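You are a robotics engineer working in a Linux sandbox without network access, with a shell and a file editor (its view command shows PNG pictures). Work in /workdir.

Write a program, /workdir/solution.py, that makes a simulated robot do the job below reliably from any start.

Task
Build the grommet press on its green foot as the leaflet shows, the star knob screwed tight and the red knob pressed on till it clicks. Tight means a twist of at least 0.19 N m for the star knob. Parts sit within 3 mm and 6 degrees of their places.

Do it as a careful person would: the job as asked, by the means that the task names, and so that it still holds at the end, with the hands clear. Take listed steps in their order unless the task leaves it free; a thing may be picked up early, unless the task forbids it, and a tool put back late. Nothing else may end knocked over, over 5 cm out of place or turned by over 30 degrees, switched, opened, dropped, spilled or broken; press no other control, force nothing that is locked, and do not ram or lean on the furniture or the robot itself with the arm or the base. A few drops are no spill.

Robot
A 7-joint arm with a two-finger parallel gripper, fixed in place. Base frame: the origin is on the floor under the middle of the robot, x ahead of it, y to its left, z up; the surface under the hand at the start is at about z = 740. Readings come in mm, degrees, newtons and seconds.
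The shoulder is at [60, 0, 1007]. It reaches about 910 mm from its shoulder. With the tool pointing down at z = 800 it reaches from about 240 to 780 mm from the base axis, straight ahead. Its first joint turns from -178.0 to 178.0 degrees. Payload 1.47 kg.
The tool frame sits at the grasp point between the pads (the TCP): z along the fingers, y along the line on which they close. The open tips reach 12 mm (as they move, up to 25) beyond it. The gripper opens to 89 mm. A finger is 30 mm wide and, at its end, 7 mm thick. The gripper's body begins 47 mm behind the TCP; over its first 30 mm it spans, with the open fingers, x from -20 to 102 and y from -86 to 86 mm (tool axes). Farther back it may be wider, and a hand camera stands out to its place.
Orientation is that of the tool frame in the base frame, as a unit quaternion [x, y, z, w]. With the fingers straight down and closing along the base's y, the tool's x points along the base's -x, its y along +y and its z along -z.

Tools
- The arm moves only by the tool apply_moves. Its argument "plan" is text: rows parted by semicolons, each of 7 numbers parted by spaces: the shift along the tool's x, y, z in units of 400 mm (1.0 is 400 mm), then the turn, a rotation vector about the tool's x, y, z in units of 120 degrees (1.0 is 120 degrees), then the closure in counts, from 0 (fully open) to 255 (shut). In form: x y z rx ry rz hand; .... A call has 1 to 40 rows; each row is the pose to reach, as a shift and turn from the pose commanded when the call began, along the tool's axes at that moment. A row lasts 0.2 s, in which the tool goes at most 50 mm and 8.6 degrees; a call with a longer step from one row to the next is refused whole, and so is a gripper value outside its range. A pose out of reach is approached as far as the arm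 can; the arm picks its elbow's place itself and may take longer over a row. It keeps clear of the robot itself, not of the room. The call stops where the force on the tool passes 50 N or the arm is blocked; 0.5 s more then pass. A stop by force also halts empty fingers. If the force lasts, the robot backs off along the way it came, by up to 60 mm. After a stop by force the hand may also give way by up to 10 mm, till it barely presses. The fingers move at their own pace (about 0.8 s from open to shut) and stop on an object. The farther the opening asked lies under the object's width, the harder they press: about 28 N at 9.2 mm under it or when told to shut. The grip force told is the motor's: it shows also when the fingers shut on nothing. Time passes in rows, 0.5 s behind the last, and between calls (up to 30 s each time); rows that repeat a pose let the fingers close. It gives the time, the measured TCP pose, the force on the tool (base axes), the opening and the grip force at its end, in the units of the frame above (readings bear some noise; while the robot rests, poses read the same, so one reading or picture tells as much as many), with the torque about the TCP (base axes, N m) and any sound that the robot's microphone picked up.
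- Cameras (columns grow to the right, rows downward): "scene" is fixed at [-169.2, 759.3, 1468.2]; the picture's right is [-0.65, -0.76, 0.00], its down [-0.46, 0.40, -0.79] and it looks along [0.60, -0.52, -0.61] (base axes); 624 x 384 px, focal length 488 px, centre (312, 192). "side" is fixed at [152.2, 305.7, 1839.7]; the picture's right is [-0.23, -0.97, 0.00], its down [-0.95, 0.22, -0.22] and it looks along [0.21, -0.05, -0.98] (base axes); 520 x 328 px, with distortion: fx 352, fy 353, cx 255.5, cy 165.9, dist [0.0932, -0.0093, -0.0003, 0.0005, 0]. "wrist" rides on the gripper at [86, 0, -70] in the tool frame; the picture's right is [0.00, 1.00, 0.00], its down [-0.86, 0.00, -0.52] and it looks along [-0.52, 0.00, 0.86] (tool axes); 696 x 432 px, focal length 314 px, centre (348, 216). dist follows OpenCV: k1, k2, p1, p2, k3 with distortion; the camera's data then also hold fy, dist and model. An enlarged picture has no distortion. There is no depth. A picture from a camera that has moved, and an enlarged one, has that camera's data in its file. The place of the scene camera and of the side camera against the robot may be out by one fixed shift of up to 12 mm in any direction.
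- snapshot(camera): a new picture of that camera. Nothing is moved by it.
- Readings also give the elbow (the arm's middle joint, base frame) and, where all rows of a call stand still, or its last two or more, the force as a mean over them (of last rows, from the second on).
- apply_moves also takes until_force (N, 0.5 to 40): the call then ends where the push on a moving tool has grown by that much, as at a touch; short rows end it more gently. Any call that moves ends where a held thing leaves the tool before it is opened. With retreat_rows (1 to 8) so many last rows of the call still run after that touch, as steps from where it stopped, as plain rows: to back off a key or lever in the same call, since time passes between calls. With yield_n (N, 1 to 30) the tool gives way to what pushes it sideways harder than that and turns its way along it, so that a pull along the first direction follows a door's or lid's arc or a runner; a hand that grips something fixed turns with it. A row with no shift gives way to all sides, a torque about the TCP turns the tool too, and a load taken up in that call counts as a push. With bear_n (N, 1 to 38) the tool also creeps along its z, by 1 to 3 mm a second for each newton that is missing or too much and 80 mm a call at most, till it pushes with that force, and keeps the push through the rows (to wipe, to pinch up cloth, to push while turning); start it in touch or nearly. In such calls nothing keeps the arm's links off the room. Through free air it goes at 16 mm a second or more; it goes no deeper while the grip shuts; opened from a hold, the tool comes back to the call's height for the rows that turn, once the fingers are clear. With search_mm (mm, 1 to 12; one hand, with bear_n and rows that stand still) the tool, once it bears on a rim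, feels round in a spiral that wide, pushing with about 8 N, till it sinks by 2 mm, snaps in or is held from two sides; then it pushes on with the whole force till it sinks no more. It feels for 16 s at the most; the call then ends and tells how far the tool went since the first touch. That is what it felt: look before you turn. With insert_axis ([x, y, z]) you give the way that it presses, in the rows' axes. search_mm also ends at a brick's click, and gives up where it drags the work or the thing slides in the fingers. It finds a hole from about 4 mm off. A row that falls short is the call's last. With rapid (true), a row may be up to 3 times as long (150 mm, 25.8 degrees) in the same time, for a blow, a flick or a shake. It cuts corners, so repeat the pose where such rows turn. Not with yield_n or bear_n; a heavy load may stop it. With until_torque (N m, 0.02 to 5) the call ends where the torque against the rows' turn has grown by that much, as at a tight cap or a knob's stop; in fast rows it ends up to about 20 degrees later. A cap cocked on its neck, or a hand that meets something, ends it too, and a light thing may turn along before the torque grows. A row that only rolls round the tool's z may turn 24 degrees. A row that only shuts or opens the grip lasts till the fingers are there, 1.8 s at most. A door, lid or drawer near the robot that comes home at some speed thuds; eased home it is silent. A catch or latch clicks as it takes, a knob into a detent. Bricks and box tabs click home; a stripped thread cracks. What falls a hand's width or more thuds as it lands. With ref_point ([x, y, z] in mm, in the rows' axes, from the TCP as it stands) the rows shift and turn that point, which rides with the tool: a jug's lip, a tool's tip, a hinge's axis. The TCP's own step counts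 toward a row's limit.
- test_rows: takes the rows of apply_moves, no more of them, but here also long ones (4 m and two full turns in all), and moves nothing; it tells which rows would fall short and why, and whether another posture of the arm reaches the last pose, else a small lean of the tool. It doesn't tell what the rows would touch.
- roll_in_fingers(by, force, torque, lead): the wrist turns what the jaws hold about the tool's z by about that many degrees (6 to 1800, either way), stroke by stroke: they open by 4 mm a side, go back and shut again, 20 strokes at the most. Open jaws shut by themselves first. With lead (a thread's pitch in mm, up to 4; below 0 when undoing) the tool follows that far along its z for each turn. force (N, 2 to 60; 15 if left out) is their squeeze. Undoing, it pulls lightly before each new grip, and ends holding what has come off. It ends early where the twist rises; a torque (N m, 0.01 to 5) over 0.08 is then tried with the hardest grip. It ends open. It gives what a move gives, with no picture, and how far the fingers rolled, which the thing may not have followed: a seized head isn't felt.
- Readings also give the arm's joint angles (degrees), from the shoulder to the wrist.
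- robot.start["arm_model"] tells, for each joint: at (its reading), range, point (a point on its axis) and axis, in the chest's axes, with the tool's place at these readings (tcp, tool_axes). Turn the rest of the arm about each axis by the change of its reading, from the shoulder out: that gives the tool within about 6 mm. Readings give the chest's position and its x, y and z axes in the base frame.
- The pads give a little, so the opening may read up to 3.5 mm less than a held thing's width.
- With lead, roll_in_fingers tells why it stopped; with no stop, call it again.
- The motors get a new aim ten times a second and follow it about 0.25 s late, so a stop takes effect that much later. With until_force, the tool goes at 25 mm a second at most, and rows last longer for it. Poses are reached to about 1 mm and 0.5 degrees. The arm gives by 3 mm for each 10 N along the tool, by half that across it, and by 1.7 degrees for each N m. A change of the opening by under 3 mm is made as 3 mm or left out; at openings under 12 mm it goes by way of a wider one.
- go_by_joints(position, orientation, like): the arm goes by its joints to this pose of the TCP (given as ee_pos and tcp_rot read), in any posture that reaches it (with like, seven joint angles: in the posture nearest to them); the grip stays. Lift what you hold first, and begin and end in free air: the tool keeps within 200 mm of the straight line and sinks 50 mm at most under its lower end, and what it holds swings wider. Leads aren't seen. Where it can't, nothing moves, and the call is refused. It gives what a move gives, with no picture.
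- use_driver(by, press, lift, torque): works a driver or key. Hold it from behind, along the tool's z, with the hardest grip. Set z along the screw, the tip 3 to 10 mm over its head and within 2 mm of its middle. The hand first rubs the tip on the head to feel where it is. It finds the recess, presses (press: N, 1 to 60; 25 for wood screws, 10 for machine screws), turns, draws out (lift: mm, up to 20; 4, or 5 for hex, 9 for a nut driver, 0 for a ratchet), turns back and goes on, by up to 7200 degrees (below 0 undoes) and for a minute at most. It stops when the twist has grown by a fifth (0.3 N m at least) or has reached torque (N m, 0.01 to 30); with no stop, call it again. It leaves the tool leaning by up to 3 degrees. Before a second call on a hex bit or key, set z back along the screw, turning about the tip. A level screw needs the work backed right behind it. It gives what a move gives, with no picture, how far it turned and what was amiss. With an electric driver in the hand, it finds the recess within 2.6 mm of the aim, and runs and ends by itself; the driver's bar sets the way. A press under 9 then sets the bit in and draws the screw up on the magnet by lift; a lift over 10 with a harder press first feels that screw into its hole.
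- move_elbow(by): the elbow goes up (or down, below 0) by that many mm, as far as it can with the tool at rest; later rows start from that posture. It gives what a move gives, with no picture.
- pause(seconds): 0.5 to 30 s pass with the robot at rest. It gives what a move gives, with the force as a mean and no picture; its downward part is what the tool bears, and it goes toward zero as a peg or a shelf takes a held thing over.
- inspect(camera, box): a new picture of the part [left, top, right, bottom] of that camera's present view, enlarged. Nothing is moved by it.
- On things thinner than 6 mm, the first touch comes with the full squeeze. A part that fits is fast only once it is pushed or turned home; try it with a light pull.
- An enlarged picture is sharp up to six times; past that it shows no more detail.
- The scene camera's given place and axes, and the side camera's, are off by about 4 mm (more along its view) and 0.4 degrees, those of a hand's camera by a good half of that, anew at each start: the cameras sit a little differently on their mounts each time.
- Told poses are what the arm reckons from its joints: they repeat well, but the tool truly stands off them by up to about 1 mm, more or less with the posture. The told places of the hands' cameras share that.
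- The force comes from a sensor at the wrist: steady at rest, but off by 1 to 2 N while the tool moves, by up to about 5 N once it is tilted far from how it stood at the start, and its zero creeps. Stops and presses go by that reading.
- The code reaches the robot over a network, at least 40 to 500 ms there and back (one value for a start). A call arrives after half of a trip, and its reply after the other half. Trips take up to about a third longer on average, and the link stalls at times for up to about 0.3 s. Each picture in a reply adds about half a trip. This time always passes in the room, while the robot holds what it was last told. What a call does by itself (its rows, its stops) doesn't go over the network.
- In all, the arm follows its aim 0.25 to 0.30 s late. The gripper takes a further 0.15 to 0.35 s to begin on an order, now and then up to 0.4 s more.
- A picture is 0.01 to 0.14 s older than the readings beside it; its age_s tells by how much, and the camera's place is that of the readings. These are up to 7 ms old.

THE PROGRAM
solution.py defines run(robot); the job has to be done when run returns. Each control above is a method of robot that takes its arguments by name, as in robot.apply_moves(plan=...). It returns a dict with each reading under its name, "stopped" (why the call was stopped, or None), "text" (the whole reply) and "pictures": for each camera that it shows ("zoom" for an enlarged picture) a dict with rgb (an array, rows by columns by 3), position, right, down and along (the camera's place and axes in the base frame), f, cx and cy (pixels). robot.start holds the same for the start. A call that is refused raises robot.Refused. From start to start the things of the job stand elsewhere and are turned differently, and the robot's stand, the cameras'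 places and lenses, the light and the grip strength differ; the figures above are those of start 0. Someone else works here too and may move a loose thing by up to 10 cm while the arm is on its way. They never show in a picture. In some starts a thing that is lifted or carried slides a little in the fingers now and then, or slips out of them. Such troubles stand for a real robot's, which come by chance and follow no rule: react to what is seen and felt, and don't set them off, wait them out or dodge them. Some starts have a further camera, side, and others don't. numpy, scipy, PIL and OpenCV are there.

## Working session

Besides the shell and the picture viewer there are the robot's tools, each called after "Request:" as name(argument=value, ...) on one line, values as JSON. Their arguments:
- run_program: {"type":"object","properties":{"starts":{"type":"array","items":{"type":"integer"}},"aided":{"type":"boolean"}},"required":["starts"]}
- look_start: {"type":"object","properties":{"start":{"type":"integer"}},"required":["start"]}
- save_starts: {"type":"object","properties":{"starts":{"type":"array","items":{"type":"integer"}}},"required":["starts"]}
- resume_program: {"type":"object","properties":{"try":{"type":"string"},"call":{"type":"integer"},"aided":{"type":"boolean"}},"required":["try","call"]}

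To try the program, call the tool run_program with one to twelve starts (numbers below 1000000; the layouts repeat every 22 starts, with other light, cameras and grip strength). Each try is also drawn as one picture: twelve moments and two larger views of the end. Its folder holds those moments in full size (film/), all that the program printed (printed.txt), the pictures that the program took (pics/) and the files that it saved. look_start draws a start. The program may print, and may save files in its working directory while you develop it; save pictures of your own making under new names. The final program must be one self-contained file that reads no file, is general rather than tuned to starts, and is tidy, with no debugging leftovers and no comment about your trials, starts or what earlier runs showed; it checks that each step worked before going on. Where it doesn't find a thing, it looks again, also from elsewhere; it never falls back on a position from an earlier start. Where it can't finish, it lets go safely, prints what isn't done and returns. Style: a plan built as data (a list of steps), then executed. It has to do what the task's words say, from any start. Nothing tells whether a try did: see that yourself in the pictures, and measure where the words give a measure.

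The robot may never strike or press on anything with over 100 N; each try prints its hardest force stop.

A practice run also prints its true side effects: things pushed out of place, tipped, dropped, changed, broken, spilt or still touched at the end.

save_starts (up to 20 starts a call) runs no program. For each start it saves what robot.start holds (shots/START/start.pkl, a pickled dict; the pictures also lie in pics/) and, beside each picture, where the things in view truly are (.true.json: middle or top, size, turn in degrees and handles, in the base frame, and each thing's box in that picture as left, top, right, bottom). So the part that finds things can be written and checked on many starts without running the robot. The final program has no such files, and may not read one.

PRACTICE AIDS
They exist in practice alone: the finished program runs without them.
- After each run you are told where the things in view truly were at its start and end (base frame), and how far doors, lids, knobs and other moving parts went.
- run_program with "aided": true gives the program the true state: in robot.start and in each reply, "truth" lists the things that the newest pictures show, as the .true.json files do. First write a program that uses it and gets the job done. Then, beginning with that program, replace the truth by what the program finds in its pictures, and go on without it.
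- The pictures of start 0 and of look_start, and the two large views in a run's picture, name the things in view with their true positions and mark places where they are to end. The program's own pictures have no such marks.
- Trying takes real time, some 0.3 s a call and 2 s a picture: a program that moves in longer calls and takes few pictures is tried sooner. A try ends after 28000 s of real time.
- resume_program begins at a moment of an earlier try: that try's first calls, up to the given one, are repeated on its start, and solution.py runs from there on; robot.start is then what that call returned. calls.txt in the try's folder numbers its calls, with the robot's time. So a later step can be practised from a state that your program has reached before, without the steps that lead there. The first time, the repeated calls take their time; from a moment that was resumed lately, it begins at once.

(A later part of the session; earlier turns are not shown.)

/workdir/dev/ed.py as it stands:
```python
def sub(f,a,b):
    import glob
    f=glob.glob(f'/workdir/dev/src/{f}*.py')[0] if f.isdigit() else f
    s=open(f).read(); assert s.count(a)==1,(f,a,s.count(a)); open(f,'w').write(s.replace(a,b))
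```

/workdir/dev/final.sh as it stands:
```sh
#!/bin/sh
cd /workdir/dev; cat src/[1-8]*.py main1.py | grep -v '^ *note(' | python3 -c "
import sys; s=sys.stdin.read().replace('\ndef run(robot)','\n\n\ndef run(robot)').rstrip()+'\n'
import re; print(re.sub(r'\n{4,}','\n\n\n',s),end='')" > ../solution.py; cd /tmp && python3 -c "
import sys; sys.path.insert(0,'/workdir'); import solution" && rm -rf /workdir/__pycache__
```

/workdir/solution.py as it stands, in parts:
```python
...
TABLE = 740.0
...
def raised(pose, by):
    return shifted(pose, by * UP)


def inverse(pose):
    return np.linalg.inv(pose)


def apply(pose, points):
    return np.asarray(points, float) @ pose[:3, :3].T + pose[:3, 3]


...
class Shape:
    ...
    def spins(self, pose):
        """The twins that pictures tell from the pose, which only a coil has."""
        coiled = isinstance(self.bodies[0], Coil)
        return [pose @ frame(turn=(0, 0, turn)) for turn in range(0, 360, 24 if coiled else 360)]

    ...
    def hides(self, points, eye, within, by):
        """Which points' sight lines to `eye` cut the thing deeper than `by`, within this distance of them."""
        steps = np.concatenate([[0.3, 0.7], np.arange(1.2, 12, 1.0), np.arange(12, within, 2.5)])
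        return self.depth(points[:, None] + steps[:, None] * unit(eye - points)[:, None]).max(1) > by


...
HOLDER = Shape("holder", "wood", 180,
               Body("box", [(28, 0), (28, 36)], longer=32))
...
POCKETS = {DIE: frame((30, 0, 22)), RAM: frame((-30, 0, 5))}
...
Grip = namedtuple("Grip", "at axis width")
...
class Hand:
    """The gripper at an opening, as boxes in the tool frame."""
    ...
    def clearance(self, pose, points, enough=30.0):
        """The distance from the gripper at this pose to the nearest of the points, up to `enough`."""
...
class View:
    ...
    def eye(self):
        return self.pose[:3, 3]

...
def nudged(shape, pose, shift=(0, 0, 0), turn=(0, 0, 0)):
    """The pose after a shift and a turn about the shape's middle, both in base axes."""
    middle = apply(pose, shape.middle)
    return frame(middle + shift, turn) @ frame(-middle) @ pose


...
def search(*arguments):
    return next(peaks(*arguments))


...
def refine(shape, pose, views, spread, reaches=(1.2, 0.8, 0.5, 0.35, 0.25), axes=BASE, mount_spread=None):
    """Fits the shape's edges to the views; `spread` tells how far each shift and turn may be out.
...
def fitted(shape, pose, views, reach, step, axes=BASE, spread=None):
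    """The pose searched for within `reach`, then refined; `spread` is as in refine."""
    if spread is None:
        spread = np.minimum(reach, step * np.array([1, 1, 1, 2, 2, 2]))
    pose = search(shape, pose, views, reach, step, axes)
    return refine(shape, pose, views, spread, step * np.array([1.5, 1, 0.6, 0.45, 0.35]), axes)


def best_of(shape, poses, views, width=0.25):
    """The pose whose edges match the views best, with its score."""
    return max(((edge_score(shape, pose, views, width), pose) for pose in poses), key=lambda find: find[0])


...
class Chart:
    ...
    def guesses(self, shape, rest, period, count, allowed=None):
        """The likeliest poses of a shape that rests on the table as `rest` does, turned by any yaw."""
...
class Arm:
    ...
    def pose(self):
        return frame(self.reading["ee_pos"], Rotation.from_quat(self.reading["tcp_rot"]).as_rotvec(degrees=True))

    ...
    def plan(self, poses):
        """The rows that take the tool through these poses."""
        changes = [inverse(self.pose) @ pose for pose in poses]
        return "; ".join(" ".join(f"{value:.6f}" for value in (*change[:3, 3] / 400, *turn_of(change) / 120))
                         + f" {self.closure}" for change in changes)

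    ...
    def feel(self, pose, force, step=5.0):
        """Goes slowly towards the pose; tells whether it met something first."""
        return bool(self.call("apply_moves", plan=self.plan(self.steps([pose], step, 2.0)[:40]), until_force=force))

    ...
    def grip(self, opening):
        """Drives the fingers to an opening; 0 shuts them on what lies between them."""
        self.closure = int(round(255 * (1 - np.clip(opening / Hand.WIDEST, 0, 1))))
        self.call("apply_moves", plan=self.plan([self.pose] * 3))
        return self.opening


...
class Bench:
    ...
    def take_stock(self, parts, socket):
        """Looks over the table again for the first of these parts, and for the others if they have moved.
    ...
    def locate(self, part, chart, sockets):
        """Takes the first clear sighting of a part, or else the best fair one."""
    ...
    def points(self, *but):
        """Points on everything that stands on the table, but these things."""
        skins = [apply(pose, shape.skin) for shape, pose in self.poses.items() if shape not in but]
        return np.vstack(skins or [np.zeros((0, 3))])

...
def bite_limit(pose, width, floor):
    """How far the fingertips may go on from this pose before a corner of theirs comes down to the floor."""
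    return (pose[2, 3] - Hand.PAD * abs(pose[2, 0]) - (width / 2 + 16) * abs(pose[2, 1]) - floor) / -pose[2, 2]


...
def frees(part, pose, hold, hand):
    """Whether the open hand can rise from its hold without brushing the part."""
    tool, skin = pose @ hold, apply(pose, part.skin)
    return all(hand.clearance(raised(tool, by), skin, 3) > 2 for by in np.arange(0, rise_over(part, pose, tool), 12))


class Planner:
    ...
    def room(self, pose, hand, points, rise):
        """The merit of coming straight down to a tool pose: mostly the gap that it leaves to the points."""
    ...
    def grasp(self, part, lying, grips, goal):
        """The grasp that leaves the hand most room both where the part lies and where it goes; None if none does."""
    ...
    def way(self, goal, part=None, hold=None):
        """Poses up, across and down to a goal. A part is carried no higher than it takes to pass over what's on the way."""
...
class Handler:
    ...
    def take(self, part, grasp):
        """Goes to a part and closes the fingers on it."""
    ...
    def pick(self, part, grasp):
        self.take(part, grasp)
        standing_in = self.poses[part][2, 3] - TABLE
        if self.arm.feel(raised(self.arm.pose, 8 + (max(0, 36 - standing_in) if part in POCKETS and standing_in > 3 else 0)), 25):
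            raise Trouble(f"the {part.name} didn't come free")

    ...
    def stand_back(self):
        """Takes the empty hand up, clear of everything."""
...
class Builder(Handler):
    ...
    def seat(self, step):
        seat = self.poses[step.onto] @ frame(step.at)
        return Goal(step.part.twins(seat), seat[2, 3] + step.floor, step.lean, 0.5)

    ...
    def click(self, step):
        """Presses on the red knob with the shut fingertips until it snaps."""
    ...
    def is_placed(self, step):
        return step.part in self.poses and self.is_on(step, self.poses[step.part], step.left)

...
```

View /workdir/runs/023_start26/film.png

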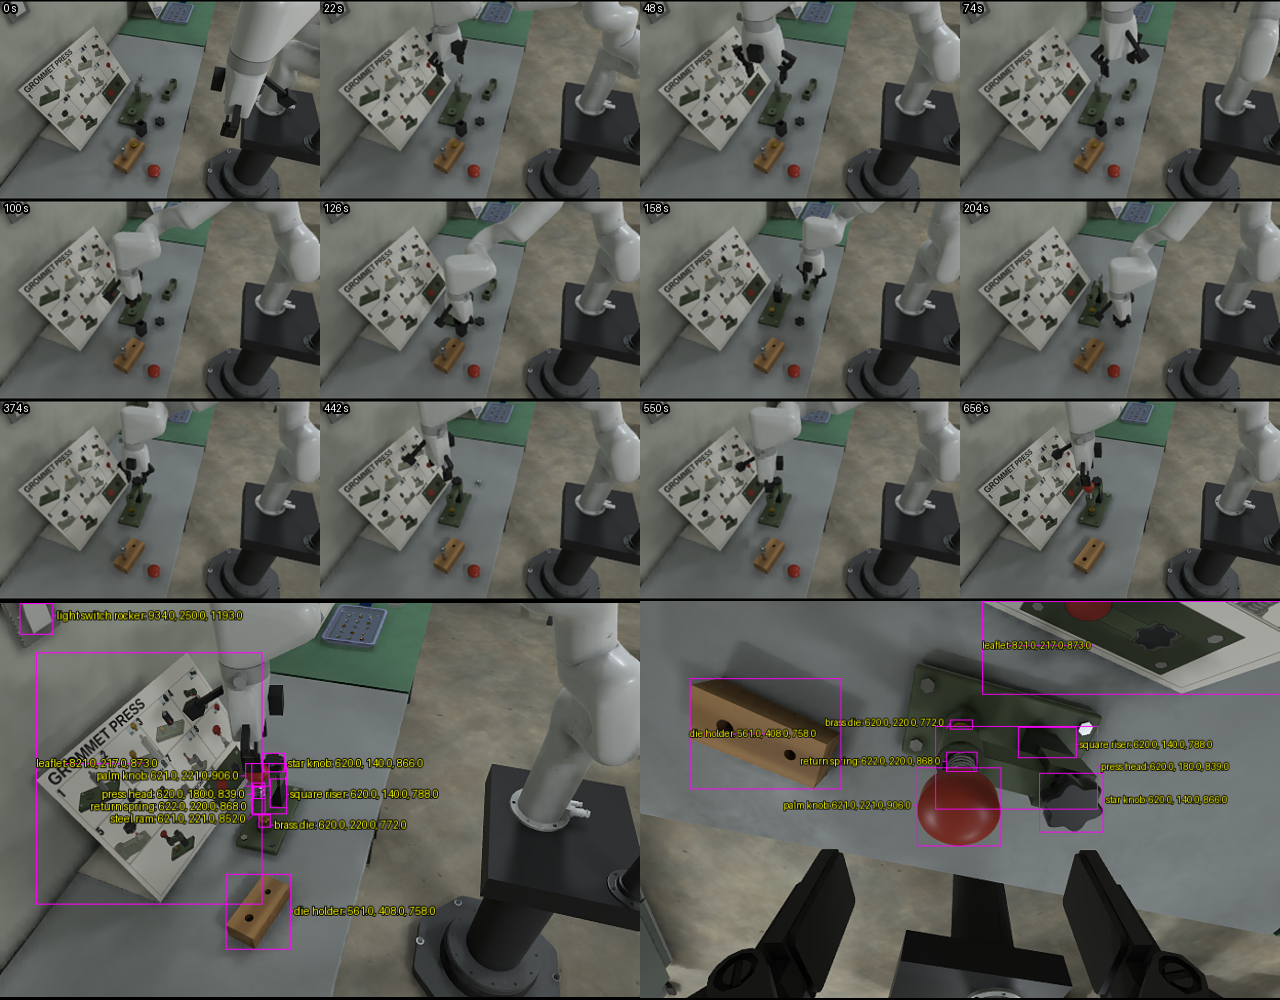

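```bash
cd /workdir/dev; cp -r src ../tmp/src_run023; python3 - <<'E'
from ed import sub
sub('60','''    def stand_back(self):
        """Takes the empty hand up, clear of everything."""
        arm = self.arm
        if arm.pose[2, 3] < TABLE + 215:
''','''    def stand_back(self, height=230):
        """Takes the empty hand up to this height over the table, clear of everything."""
        arm = self.arm
        if arm.pose[2, 3] < TABLE + height - 15:
''')
sub('60','(*arm.pose[:2, 3], TABLE + 230)','(*arm.pose[:2, 3], TABLE + height)')
sub('60','''        self.stand_back()
        arm.grip(Hand.WIDEST)
''','''        self.stand_back(340)
        arm.grip(Hand.WIDEST)
''')
E
./final.sh; awk 'length>120 {print FILENAME":"FNR": "$0}' ../solution.py | cut -d: -f2- | sed 's/  */ /g' | cut -c1-175; python3 - <<'E'
import ast,re,collections
s=open('/workdir/solution.py').read(); t=ast.parse(s)
words=collections.Counter(re.findall(r'[A-Za-z_]\w*',s))
for n in ast.walk(t):
    if isinstance(n,(ast.FunctionDef,ast.ClassDef)) and words[n.name]<2: print('unused def',n.name)
    if isinstance(n,ast.FunctionDef):
        st={x.id for x in ast.walk(n) if isinstance(x,ast.Name) and isinstance(x.ctx,ast.Store)}|{a.arg for a in n.args.args}
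        ld={x.id for x in ast.walk(n) if isinstance(x,ast.Name) and isinstance(x.ctx,ast.Load)}
        if st-ld-{'_','self'}: print(n.name,st-ld-{'_','self'})
at=collections.Counter((x.attr,type(x.ctx).__name__) for x in ast.walk(t) if isinstance(x,ast.Attribute))
print([a for a,c in at if c=='Store' and (a,'Load') not in at])
print([x.id for n in t.body if isinstance(n,ast.Assign) for tg in n.targets for x in ast.walk(tg) if isinstance(x,ast.Name) and words[x.id]<2])
E
sed -n '/^class Handler/,$p' ../solution.py
```

```text
314: STAR: [Grip((0, 0, 17), Y, 37.5), Grip((0, 0, 17), X, 42.6), Grip((0, 0, 14), X, 42.6), Grip((0, 0, 12), Z, 24)],
337: self.centres, self.halves = (part.T[..., None].astype(np.float32) for part in (boxes.mean(2), np.ptp(boxes, axis=2) / 2))
428: seen = ~other.hides(apply(inverse(other_pose) @ pose, points), apply(inverse(other_pose), self.eye), 120, 0.5)
474: found, due = (np.linalg.eigvalsh(weights * normals.T @ normals)[0] for weights in (strength / (strength + 1), 1))
536: step = np.linalg.solve(scaled.T @ (trust[:, None] * scaled) + np.eye(12), scaled.T @ (trust * offsets) - change)
563: pose = best_of(shape, [search(shape, pose, views, (reach, reach, 0, 0, 0, turn), 1.0) for pose in spins], views, 0.4)[1]
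566: return fitted(shape, pose, views, (reach, reach, 0, 0, 0, turn), 0.7, spread=(0.7, 0.7, 0.5, sag, sag, min(turn, 3)))
688: ways = [nudged(shape, guess, turn=(0, 0, turn)) for turn in ((0, 180) if long and yaws == 360 else (0,))]
690: ways = [search(shape, spin, self.views, (6, 6, 0, 0, 0, turn), 1.5) for way in ways for spin in shape.spins(way)[::5]]
691: pose = refine(shape, best_of(shape, ways, self.views, 0.8)[1], self.views, (2, 2, 0, 0, 0, min(turn, 3)), (2.5, 2, 1.5))
713: rim += [((203 * side, z * slope, z), (218 * side, z * slope, z)) for side in (-1, 1) for z in range(10, 190, 15)]
870: """Goes up and brings the arm back into its posture, if the elbow has wandered aside or the wrist has flipped."""
1099: """Looks closely at one place after the other where a part may be, and gives its best pose there with the views."""
1256: options = [(self.room(pose @ hold, hand, points, 75) - cost, pose) for pose, cost in zip(goal.poses, goal.costs)]
1271: under = points[(np.linalg.norm(points[:, :2] - middle[:2], axis=1) < 20) & (points[:, 2] < middle[2] - 3), 2]
1280: bite = min(self.BITE, bite_limit(here, grip.width, ground), bite_limit(carry @ here, grip.width, goal.floor))
1305: and all(frees(part, pose, grasp.hold, hands[opening]) for pose in (grasp.pose, goal.poses[0])))
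1348: """Poses up, across and down to a goal. A part is carried no higher than it takes to pass over what's on the way."""
1431: if self.arm.feel(raised(self.arm.pose, 8 + (max(0, 36 - standing_in) if part in POCKETS and standing_in > 3 else 0)), 25):
1547: found = refine(onto, pose, [view], (0.7, 0.7, 0.4, 0, 0, 0.5 if onto.period else 0), (1.8, 1.2, 0.8, 0.5, 0.35, 0.25))
1652: chart = self.bench.take_stock([later.part for later in plan[self.done:]], (self.seat(step).poses[0], step.depth))
unused def run
click {'step'}
[]
[]
class Handler:
    """Picks parts up, carries them and puts them down."""

    def __init__(self, robot):
        self.arm = Arm(robot)
        self.bench = Bench(self.arm, Eye(self.arm))
        self.planner = Planner(self.arm, self.bench)
        self.poses = self.bench.poses
        self.part = self.grasp = None

    @property
    def hold(self):
        return self.grasp.hold

    @property
    def held(self):
        """The pose of the part in the hand."""
        return self.arm.pose @ inverse(self.hold)

    def travel(self, goal):
        if self.part is None:
            self.arm.move(*self.planner.way(goal), step=45.0)
        else:
            self.arm.move(*self.planner.way(goal, self.part, self.hold), step=25.0)

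    def measure(self, part, reach):
        """Corrects the pose of a resting part from a close picture."""
        view = self.bench.look_closely(part, self.poses[part], reach + 5)
        pose = slid(part, self.poses[part], [view], reach)
        score = edge_score(part, pose, [view])
        if score < 0.35:
            raise Trouble(f"the {part.name} isn't where it was seen")
        self.poses[part] = pose
        return pose

    def take(self, part, grasp):
        """Goes to a part and closes the fingers on it."""
        arm, rise = self.arm, rise_over(part, grasp.pose, grasp.pose @ grasp.hold)
        arm.grip(grasp.opening)
        self.travel(raised(grasp.pose @ grasp.hold, rise))
        tool = part.twin_like(self.measure(part, 7), grasp.pose) @ grasp.hold
        self.planner.failed.append(tool)
        arm.lower(tool, rise - 9, rise - 18)
        if arm.feel(tool, 5) and arm.pose[2, 3] > tool[2, 3] + 2:
            raise Trouble(f"the fingers met something beside the {part.name}")
        pose = self.measure(part, 2)
        width = arm.grip(0)
        planned = part.twin_like(pose, grasp.pose) @ grasp.hold
        miss = inverse(planned) @ arm.pose
        if abs(width - grasp.width) > 3:
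            raise Trouble(f"the fingers didn't close on the {part.name}")
        self.planner.failed.pop()
        hold = inverse(pose) @ planned @ frame(miss[:3, 3] * (X + Z), turn_of(miss) * Y)
        place = part.twin_like(grasp.place, grasp.place @ grasp.hold @ inverse(hold))
        self.part, self.grasp = part, grasp._replace(hold=hold, place=place)

    def pick(self, part, grasp):
        self.take(part, grasp)
        standing_in = self.poses[part][2, 3] - TABLE
        if self.arm.feel(raised(self.arm.pose, 8 + (max(0, 36 - standing_in) if part in POCKETS and standing_in > 3 else 0)), 25):
            raise Trouble(f"the {part.name} didn't come free")

    def check_hold(self):
        """Measures how the part sits in the fingers, where it may have slid down and swung."""
        part, pose, tool = self.part, self.held, self.arm.pose
        view = self.bench.look_closely(part, raised(pose, -3), 10)
        view.others = []
        across = unit(tool[:3, 1] * (X + Y))
        axes = np.column_stack([np.cross(across, UP), across, UP])
        shape = part.about(apply(self.hold, (0, 0, Hand.tip(self.arm.opening) - 6)))
        spread = (0.4, 0.4, 0.7, 0.2, 0.5, 0.5 if part.yaws(pose) else 0)
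        swung = search(shape, raised(pose, -8), [view], (9, 0, 12, 0, 50, 0), 1.5, axes)
        found = [fitted(shape, pose, [view], (0, 0.5, 1.5, 0, 0, 0), 0.5, axes, spread),
                 fitted(shape, raised(pose, -6), [view], (0, 0.5, 7, 0, 0, 0), 0.5, axes, spread),
                 fitted(shape, raised(pose, -4), [view], (4, 0, 7, 0, 8, 0), 0.7, axes, spread),
                 fitted(shape, swung, [view], (2, 0.5, 2, 0, 3, 0), 0.6, axes, spread)]
        scores = [edge_score(part, pose, [view]) for pose in found]
        best = found[np.argmax(scores - np.array([0, 0.03, 0.12, 0.15]))]
        if max(scores) > 0.35:
            self.grasp = self.grasp._replace(hold=inverse(best) @ tool)
        if max(scores) <= 0.35 or np.linalg.norm(turn_of(best @ inverse(pose))) > 9:
            raise Trouble(f"the {part.name} sits askew in the fingers")

    def release(self):
        part, pose, opening = self.part, self.held, self.grasp.opening
        self.part = self.grasp = None
        self.arm.grip(opening)
        self.arm.feel(raised(self.arm.pose, rise_over(part, pose, self.arm.pose)), 8)

    def put_down(self, place, checked=True):
        self.travel(raised(place @ self.hold, 22))
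        if checked:
            self.check_hold()
            self.arm.lower(place @ self.hold, 12, 5)
        self.arm.feel(raised(place @ self.hold, -5), 4, step=2.0)
        self.poses[self.part] = place
        self.release()

    def relay(self, part):
        """Takes a part to a free spot, and turns it as near to upright as one grasp allows."""
        grasp = self.planner.relay(part)
        if grasp:
            self.pick(part, grasp)
            self.put_down(self.grasp.place)
        else:
            self.drag(part)

    def drag(self, part):
        """Draws a part that is hemmed in some way into the open, and sees where it has come to lie."""
        arm, (start, end) = self.arm, self.planner.stroke(part)
        shift = (end - start)[:3, 3]
        arm.grip(0)
        self.travel(raised(start, 50))
        self.measure(part, 5)
        arm.lower(start, 25, 14, 6)
        if arm.feel(raised(start, -7), 2.5, step=1.0):
            arm.wipe(shift)
        arm.feel(raised(arm.pose, 40), 12, step=2.0)
        middle = apply(self.poses.pop(part), part.middle) + 0.75 * shift
        self.poses[part] = settled(part, self.bench.look_round(part, middle, 25), middle, self.bench.grounds(middle))

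    def stand_back(self, height=230):
        """Takes the empty hand up to this height over the table, clear of everything."""
        arm = self.arm
        if arm.pose[2, 3] < TABLE + height - 15:
            arm.feel(arm.within_reach(raised(arm.pose, 30), 0), 12)
            with suppress(Trouble):
                self.travel(arm.within_reach(tool_pose((*arm.pose[:2, 3], TABLE + height), yaw_and_lean(arm.pose)[0])))
        arm.untwist()

    def let_go(self):
        """Puts down whatever the hand still holds, and stands back."""
        arm = self.arm
        try:
            if self.part is not None and arm.grip(0) > 6 and not arm.feel(raised(arm.pose, 20), 25):
                self.poses[self.part] = self.held
                self.put_down(self.planner.refuge(self.part, self.hold, self.grasp.opening), checked=False)
        except Trouble as trouble:
            print(f"While putting a part down: {trouble}.")
            if self.part is not None and arm.grip(0) > 6:
                arm.feel(raised(arm.pose, -195), 4)
        self.part = self.grasp = None
        if arm.closure == 255 and arm.opening > 6:
            arm.grip(arm.opening + 10)
        self.stand_back(340)
        arm.grip(Hand.WIDEST)


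# ---------------------------------------------------------------- building

# `at`: the part's place on the thing that takes it; `depth`: how far it slides in; `left`: how much of that is left
# to `finish`; `push`: the force to slide it with; `floor`: how far down the seated part the fingers may reach;
# `lean`: how far the tool may lean meanwhile.
Step = namedtuple("Step", "part onto at depth left push floor lean finish")


class Builder(Handler):
    """Fits the parts, step by step."""

    HOVER, SEATED = 24.0, 2.5

    def __init__(self, robot):
        super().__init__(robot)
        self.done = 0

    def seat(self, step):
        seat = self.poses[step.onto] @ frame(step.at)
        return Goal(step.part.twins(seat), seat[2, 3] + step.floor, step.lean, 0.5)

    def check_target(self, step, seat):
        """The seat, corrected by a picture of the thing that takes the part."""
        onto, pose = step.onto.about((0, 0, 17)), self.poses[step.onto]
        self.poses[self.part] = self.held
        view = self.bench.look_at(step.onto, seat[:3, 3] + min(step.depth, 60) * UP, 70 if step.onto is FOOT else 50)
        view.cover(self.part, self.held)
        found = refine(onto, pose, [view], (0.7, 0.7, 0.4, 0, 0, 0.5 if onto.period else 0), (1.8, 1.2, 0.8, 0.5, 0.35, 0.25))
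        score = edge_score(onto, found, [view])
        return found @ inverse(pose) @ seat if score > 0.35 else seat

    def bring(self, step):
        """Carries the part over its seat and lines it up there; gives the seat."""
        self.travel(raised(self.grasp.place @ self.hold, step.depth + self.HOVER))
        self.check_hold()
        seat = self.check_target(step, self.grasp.place)
        self.arm.lower(seat @ self.hold, step.depth + 14, step.depth + 5)
        return seat

    def insert(self, step, seat):
        """Slides the part down to its seat, feeling round for the way where it catches on a rim."""
        arm, aim = self.arm, raised(seat @ self.hold, step.left - 4)
        for _ in range(5):
            before = arm.pose[2, 3]
            arm.feel(aim, step.push)
            if (self.held - seat)[2, 3] < step.left + self.SEATED:
                return
            if before - arm.pose[2, 3] < 2:
                arm.grope()
            aim = raised(arm.pose, aim[2, 3] - arm.pose[2, 3])
        raise Trouble(f"the {step.part.name} didn't go on")

    def screw(self, step):
        """Turns the star knob down its thread until it is tight."""
        if self.part is None:
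            grasp = self.planner.grasp(STAR, self.poses[STAR], GRIPS[STAR][:1], self.seat(step))
            if grasp is None:
                raise Trouble("there's no room to turn the star knob")
            self.take(STAR, grasp)
        for _ in range(5):
            stopped = self.arm.call("roll_in_fingers", by=1440, force=20, torque=0.3, lead=1.5)
            if stopped:
                break
        self.release()
        if "torque asked for" not in (stopped or ""):
            raise Trouble("the star knob didn't come tight")

    def click(self, step):
        """Presses on the red knob with the shut fingertips until it snaps."""
        arm = self.arm
        if self.part is not None:
            self.release()
        top = apply(self.poses[PALM], (0, 0, PALM.height + Hand.tip(0)))
        pressing = tool_pose(top, yaw_and_lean(arm.pose)[0] if abs(arm.roll(arm.pose)) < 60 else arm.bearing(top))
        self.travel(raised(pressing, 25))
        arm.grip(0)
        arm.lower(pressing, 12, 6)
        for force in (28, 34, 40, 40):
            if "snap" not in arm.heard:
                arm.feel(raised(arm.pose, -38), force, step=1.0)
        arm.move(raised(pressing, 25))
        arm.grip(60)
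        if "snap" not in arm.heard:
            raise Trouble("the red knob didn't click")

    def check_seat(self, step):
        """Makes sure from a picture that the part sits where it should."""
        part = step.part
        seat = part.twin_like(self.seat(step).poses[0], self.poses[part])
        view = self.bench.look_closely(part, seat, 12)
        pose = perched(part, seat, 10, [view])
        score = edge_score(part, pose, [view])
        if score < 0.35 or not self.is_on(step, pose, 0):
            raise Trouble(f"the {part.name} isn't on its seat")
        self.poses[part] = seat @ frame(turn=turn_of(inverse(seat) @ pose) * Z)

    def is_on(self, step, pose, short):
        """Whether a part at this pose is on its seat, or short of it by no more than so much."""
        gap = inverse(step.part.twin_like(self.seat(step).poses[0], pose)) @ pose
        return np.hypot(*gap[:2, 3]) < 2.5 and -4.5 < gap[2, 3] < short + 3.2 and np.linalg.norm(turn_of(gap)) < 5

    def advance(self, step):
        """Fits a part, or else moves it to where it can be taken for fitting; tells whether it is fitted."""
        part = step.part
        if part not in self.poses:
            raise Trouble(f"the {part.name} wasn't found")
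        if not self.is_placed(step):
            self.arm.heard = ""
            grasp = self.planner.grasp(part, self.poses[part], GRIPS[part][:1], self.seat(step))
            if grasp is None:
                self.relay(part)
                return False
            self.pick(part, grasp)
            seat = self.bring(step)
            self.insert(step, seat)
            self.poses[part] = seat
            if not step.finish:
                self.release()
        elif not step.finish:
            return True
        if step.finish:
            step.finish(self, step)
        self.check_seat(step)
        return True

    def is_placed(self, step):
        return step.part in self.poses and self.is_on(step, self.poses[step.part], step.left)

    def recover(self, plan):
        """Frees the hand and finds the parts again; goes a step back if the last one was knocked off a shallow seat."""
        step, last = plan[self.done], plan[self.done - 1]
        self.let_go()
        chart = self.bench.take_stock([later.part for later in plan[self.done:]], (self.seat(step).poses[0], step.depth))
        if self.done and last.depth < 10 and not self.is_placed(step):
            self.poses.pop(last.part)
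            self.done -= 1
            self.bench.locate(last.part, chart, [(self.seat(last).poses[0], last.depth)])

    def build(self, plan):
        """Works through the steps until all are done or one has had too many tries."""
        tries, lost = [0] * len(plan), False
        while self.done < len(plan) and tries[self.done] < 24:
            tries[self.done] += 1 if plan[self.done].part in self.poses else 3
            try:
                if FOOT not in self.poses:
                    self.bench.calibrate(self.bench.find_foot())
                    self.arm.untwist()
                if LEAFLET not in self.poses:
                    self.bench.survey()
                elif lost:
                    self.recover(plan)
                lost, step = False, plan[self.done]
                self.stand_back()
                if self.advance(step):
                    print(f"The {step.part.name} is fitted.")
                    self.done += 1
            except Trouble as trouble:
                print(f"Trouble: {trouble}.")
                lost = True


PLAN = (Step(DIE, FOOT, (THROAT, 0, 18), depth=14, left=0, push=16, floor=15.8, lean=12, finish=None),
        Step(RISER, FOOT, (0, 0, 16), depth=114, left=0, push=14, floor=48, lean=3, finish=None),
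        Step(HEAD, FOOT, (0, 0, 80), depth=50, left=0, push=12, floor=6, lean=12, finish=None),
        Step(STAR, FOOT, (0, 0, 114), depth=16, left=9, push=10, floor=6, lean=3, finish=Builder.screw),
        Step(SPRING, HEAD, (THROAT, 0, 34), depth=5, left=0, push=6, floor=8, lean=22, finish=None),
        Step(RAM, HEAD, (THROAT, 0, -18), depth=82, left=0, push=10, floor=60, lean=22, finish=None),
        Step(PALM, RAM, (0, 0, 87.5), depth=14.5, left=2, push=4, floor=4, lean=22, finish=Builder.click))


def run(robot):
    builder = Builder(robot)
    builder.build(PLAN)
    try:
        builder.let_go()
    except Trouble as trouble:
        print(f"While standing back: {trouble}.")
    left = [step.part.name for step in PLAN[builder.done:]]
    print(f"Not done: the {', the '.join(left)}." if left else "The press is built.")
```

```bash
cd /workdir/dev; python3 - <<'E'
from ed import sub
sub('20','''Grip((0, 0, 17), X, 42.6), Grip((0, 0, 14), X, 42.6), Grip((0, 0, 12), Z, 24)],''','''Grip((0, 0, 17), X, 42.6), Grip((0, 0, 14), X, 42.6),
                Grip((0, 0, 12), Z, 24)],''')
sub('20','''        self.centres, self.halves = (part.T[..., None].astype(np.float32) for part in (boxes.mean(2), np.ptp(boxes, axis=2) / 2))
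''','''        self.centres = boxes.mean(2).T[..., None].astype(np.float32)
        self.halves = np.ptp(boxes, axis=2).T[..., None].astype(np.float32) / 2
''')
sub('30','''            seen = ~other.hides(apply(inverse(other_pose) @ pose, points), apply(inverse(other_pose), self.eye), 120, 0.5)
''','''            into = inverse(other_pose)
            seen = ~other.hides(apply(into @ pose, points), apply(into, self.eye), 120, 0.5)
''')
sub('30','''        found, due = (np.linalg.eigvalsh(weights * normals.T @ normals)[0] for weights in (strength / (strength + 1), 1))
''','''        found, due = (np.linalg.eigvalsh(weights * normals.T @ normals)[0]
                      for weights in (strength / (strength + 1), 1))
''')
sub('30','''            step = np.linalg.solve(scaled.T @ (trust[:, None] * scaled) + np.eye(12), scaled.T @ (trust * offsets) - change)
''','''            step = np.linalg.solve(scaled.T @ (trust[:, None] * scaled) + np.eye(12),
                                   scaled.T @ (trust * offsets) - change)
''')
sub('30','''        pose = best_of(shape, [search(shape, pose, views, (reach, reach, 0, 0, 0, turn), 1.0) for pose in spins], views, 0.4)[1]
        reach, turn = 1.5, 10
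''','''        spins = [search(shape, spin, views, (reach, reach, 0, 0, 0, turn), 1.0) for spin in spins]
        pose, reach, turn = best_of(shape, spins, views, 0.4)[1], 1.5, 10
''')
sub('30','''    return fitted(shape, pose, views, (reach, reach, 0, 0, 0, turn), 0.7, spread=(0.7, 0.7, 0.5, sag, sag, min(turn, 3)))
''','''    spread = (0.7, 0.7, 0.5, sag, sag, min(turn, 3))
    return fitted(shape, pose, views, (reach, reach, 0, 0, 0, turn), 0.7, spread=spread)
''')
sub('35','''            long = shape.radius > 45
            for score, guess in self.guesses(shape, rest, min(yaws, 180), 3, allowed):
                ways = [nudged(shape, guess, turn=(0, 0, turn)) for turn in ((0, 180) if long and yaws == 360 else (0,))]
                turn = min(yaws / 2, 15 if long else 180)
                ways = [search(shape, spin, self.views, (6, 6, 0, 0, 0, turn), 1.5) for way in ways for spin in shape.spins(way)[::5]]
                pose = refine(shape, best_of(shape, ways, self.views, 0.8)[1], self.views, (2, 2, 0, 0, 0, min(turn, 3)), (2.5, 2, 1.5))
''','''            long = shape.radius > 45
            flips, turn = (0, 180) if long and yaws == 360 else (0,), min(yaws / 2, 15 if long else 180)
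            for score, guess in self.guesses(shape, rest, min(yaws, 180), 3, allowed):
                ways = [search(shape, spin, self.views, (6, 6, 0, 0, 0, turn), 1.5)
                        for flip in flips for spin in shape.spins(nudged(shape, guess, turn=(0, 0, flip)))[::5]]
                pose = best_of(shape, ways, self.views, 0.8)[1]
                pose = refine(shape, pose, self.views, (2, 2, 0, 0, 0, min(turn, 3)), (2.5, 2, 1.5))
''')
sub('35','''(218 * side, z * slope, z)) for side in (-1, 1) for z in range(10, 190, 15)]''','''(218 * side, z * slope, z))
                for side in (-1, 1) for z in range(10, 190, 15)]''')
sub('40','"""Goes up and brings the arm back into its posture, if the elbow has wandered aside or the wrist has flipped."""','"""Goes up and restores the arm\'s posture, if the elbow has wandered aside or the wrist has flipped."""')
sub('50','"""Looks closely at one place after the other where a part may be, and gives its best pose there with the views."""','"""Looks closely at each place where a part may be, and gives its best pose there with the views."""')
sub('55','''        options = [(self.room(pose @ hold, hand, points, 75) - cost, pose) for pose, cost in zip(goal.poses, goal.costs)]
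''','''        options = [(self.room(pose @ hold, hand, points, 75) - cost, pose)
                   for pose, cost in zip(goal.poses, goal.costs)]
''')
sub('55','''            under = points[(np.linalg.norm(points[:, :2] - middle[:2], axis=1) < 20) & (points[:, 2] < middle[2] - 3), 2]
            ground, carry = under.max(initial=TABLE) + 1.8, goal.poses[0] @ inverse(pose)
''','''            under = (np.linalg.norm(points[:, :2] - middle[:2], axis=1) < 20) & (points[:, 2] < middle[2] - 3)
            ground, carry = points[under, 2].max(initial=TABLE) + 1.8, goal.poses[0] @ inverse(pose)
''')
sub('55','''bite_limit(here, grip.width, ground), bite_limit(carry @ here, grip.width, goal.floor))''','''bite_limit(here, grip.width, ground),
                               bite_limit(carry @ here, grip.width, goal.floor))''')
sub('55','''                    clear = (hands[grasp.width + 1.5].clearance(grasp.hold, part.skin) > 0.2
                             and all(frees(part, pose, grasp.hold, hands[opening]) for pose in (grasp.pose, goal.poses[0])))
''','''                    clear = hands[grasp.width + 1.5].clearance(grasp.hold, part.skin) > 0.2 and all(
                        frees(part, pose, grasp.hold, hands[opening]) for pose in (grasp.pose, goal.poses[0]))
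''')
sub('55','"""Poses up, across and down to a goal. A part is carried no higher than it takes to pass over what\'s on the way."""','"""Poses up, across and down to a goal. A part is carried just high enough to pass over what\'s on the way."""')
sub('60','''    def pick(self, part, grasp):
        self.take(part, grasp)
        standing_in = self.poses[part][2, 3] - TABLE
        if self.arm.feel(raised(self.arm.pose, 8 + (max(0, 36 - standing_in) if part in POCKETS and standing_in > 3 else 0)), 25):
''','''    def pick(self, part, grasp):
        """Takes a part and draws it straight up, off its ground or out of its pocket."""
        self.take(part, grasp)
        height = self.poses[part][2, 3] - TABLE
        sunk = max(0, HOLDER.height - height) if part in POCKETS and height > 3 else 0
        if self.arm.feel(raised(self.arm.pose, sunk + 8), 25):
''')
sub('60','''        found = refine(onto, pose, [view], (0.7, 0.7, 0.4, 0, 0, 0.5 if onto.period else 0), (1.8, 1.2, 0.8, 0.5, 0.35, 0.25))
''','''        spread = (0.7, 0.7, 0.4, 0, 0, 0.5 if onto.period else 0)
        found = refine(onto, pose, [view], spread, (1.8, 1.2, 0.8, 0.5, 0.35, 0.25))
''')
sub('60','''        chart = self.bench.take_stock([later.part for later in plan[self.done:]], (self.seat(step).poses[0], step.depth))
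        if self.done and last.depth < 10 and not self.is_placed(step):
            self.poses.pop(last.part)
            self.done -= 1
            self.bench.locate(last.part, chart, [(self.seat(last).poses[0], last.depth)])
''','''        chart = self.bench.take_stock([later.part for later in plan[self.done:]], self.socket(step))
        if self.done and last.depth < 10 and not self.is_placed(step):
            self.poses.pop(last.part)
            self.done -= 1
            self.bench.locate(last.part, chart, [self.socket(last)])
''')
sub('60','''    def check_target(self, step, seat):
''','''    def socket(self, step):
        return self.seat(step).poses[0], step.depth

    def check_target(self, step, seat):
''')
sub('60','''    def click(self, step):''','''    def click(self, _step):''')
sub('60','''    HOVER, SEATED = 24.0, 2.5
''','''    HOVER, SEATED, TRIES = 24.0, 2.5, 24
''')
sub('60','tries[self.done] < 24','tries[self.done] < self.TRIES')
sub('60','''        """Works through the steps until all are done or one has had too many tries."""''','''        """Works through the steps until all are done or one has had too many tries; a search counts as three."""''')
E
./final.sh; awk 'length>120' ../solution.py; grep -n "#" ../solution.py | grep -v -- "-----" | cut -c1-150; grep -n "note\b\|keep(\|state(\|dump(\|open(" ../solution.py; cp ../solution.py ../tmp/final_v1.py; cp -r src ../tmp/src_v1
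```

```text
263:# The foot's origin lies under its column; its x points to the die's boss.
296:# Where the die and the ram stand in their holder.
299:# The ways in which a part can come to rest, as turns from upright; the later, the farther from it.
308:# Where the pads may meet a part, the line they close along, and how wide it is there; the first is for fitting.
949:    # Camera places over the foot: along it, behind it, and the way to face (0 is towards its back).
952:    # The table top's middle and half sizes, in the frame of the site.
1159:# Where a part is to go: the poses to choose from, the height that the fingers must stay above,
1160:# how far the tool may lean there, what a degree of that costs, and what each of the poses costs.
1162:# The part's pose, the tool's pose in the part's frame, the part's width, the opening to come with, and where it goes.
1534:# `at`: the part's place on the thing that takes it; `depth`: how far it slides in; `left`: how much of that is left
1535:# to `finish`; `push`: the force to slide it with; `floor`: how far down the seated part the fingers may reach;
1536:# `lean`: how far the tool may lean meanwhile.
```

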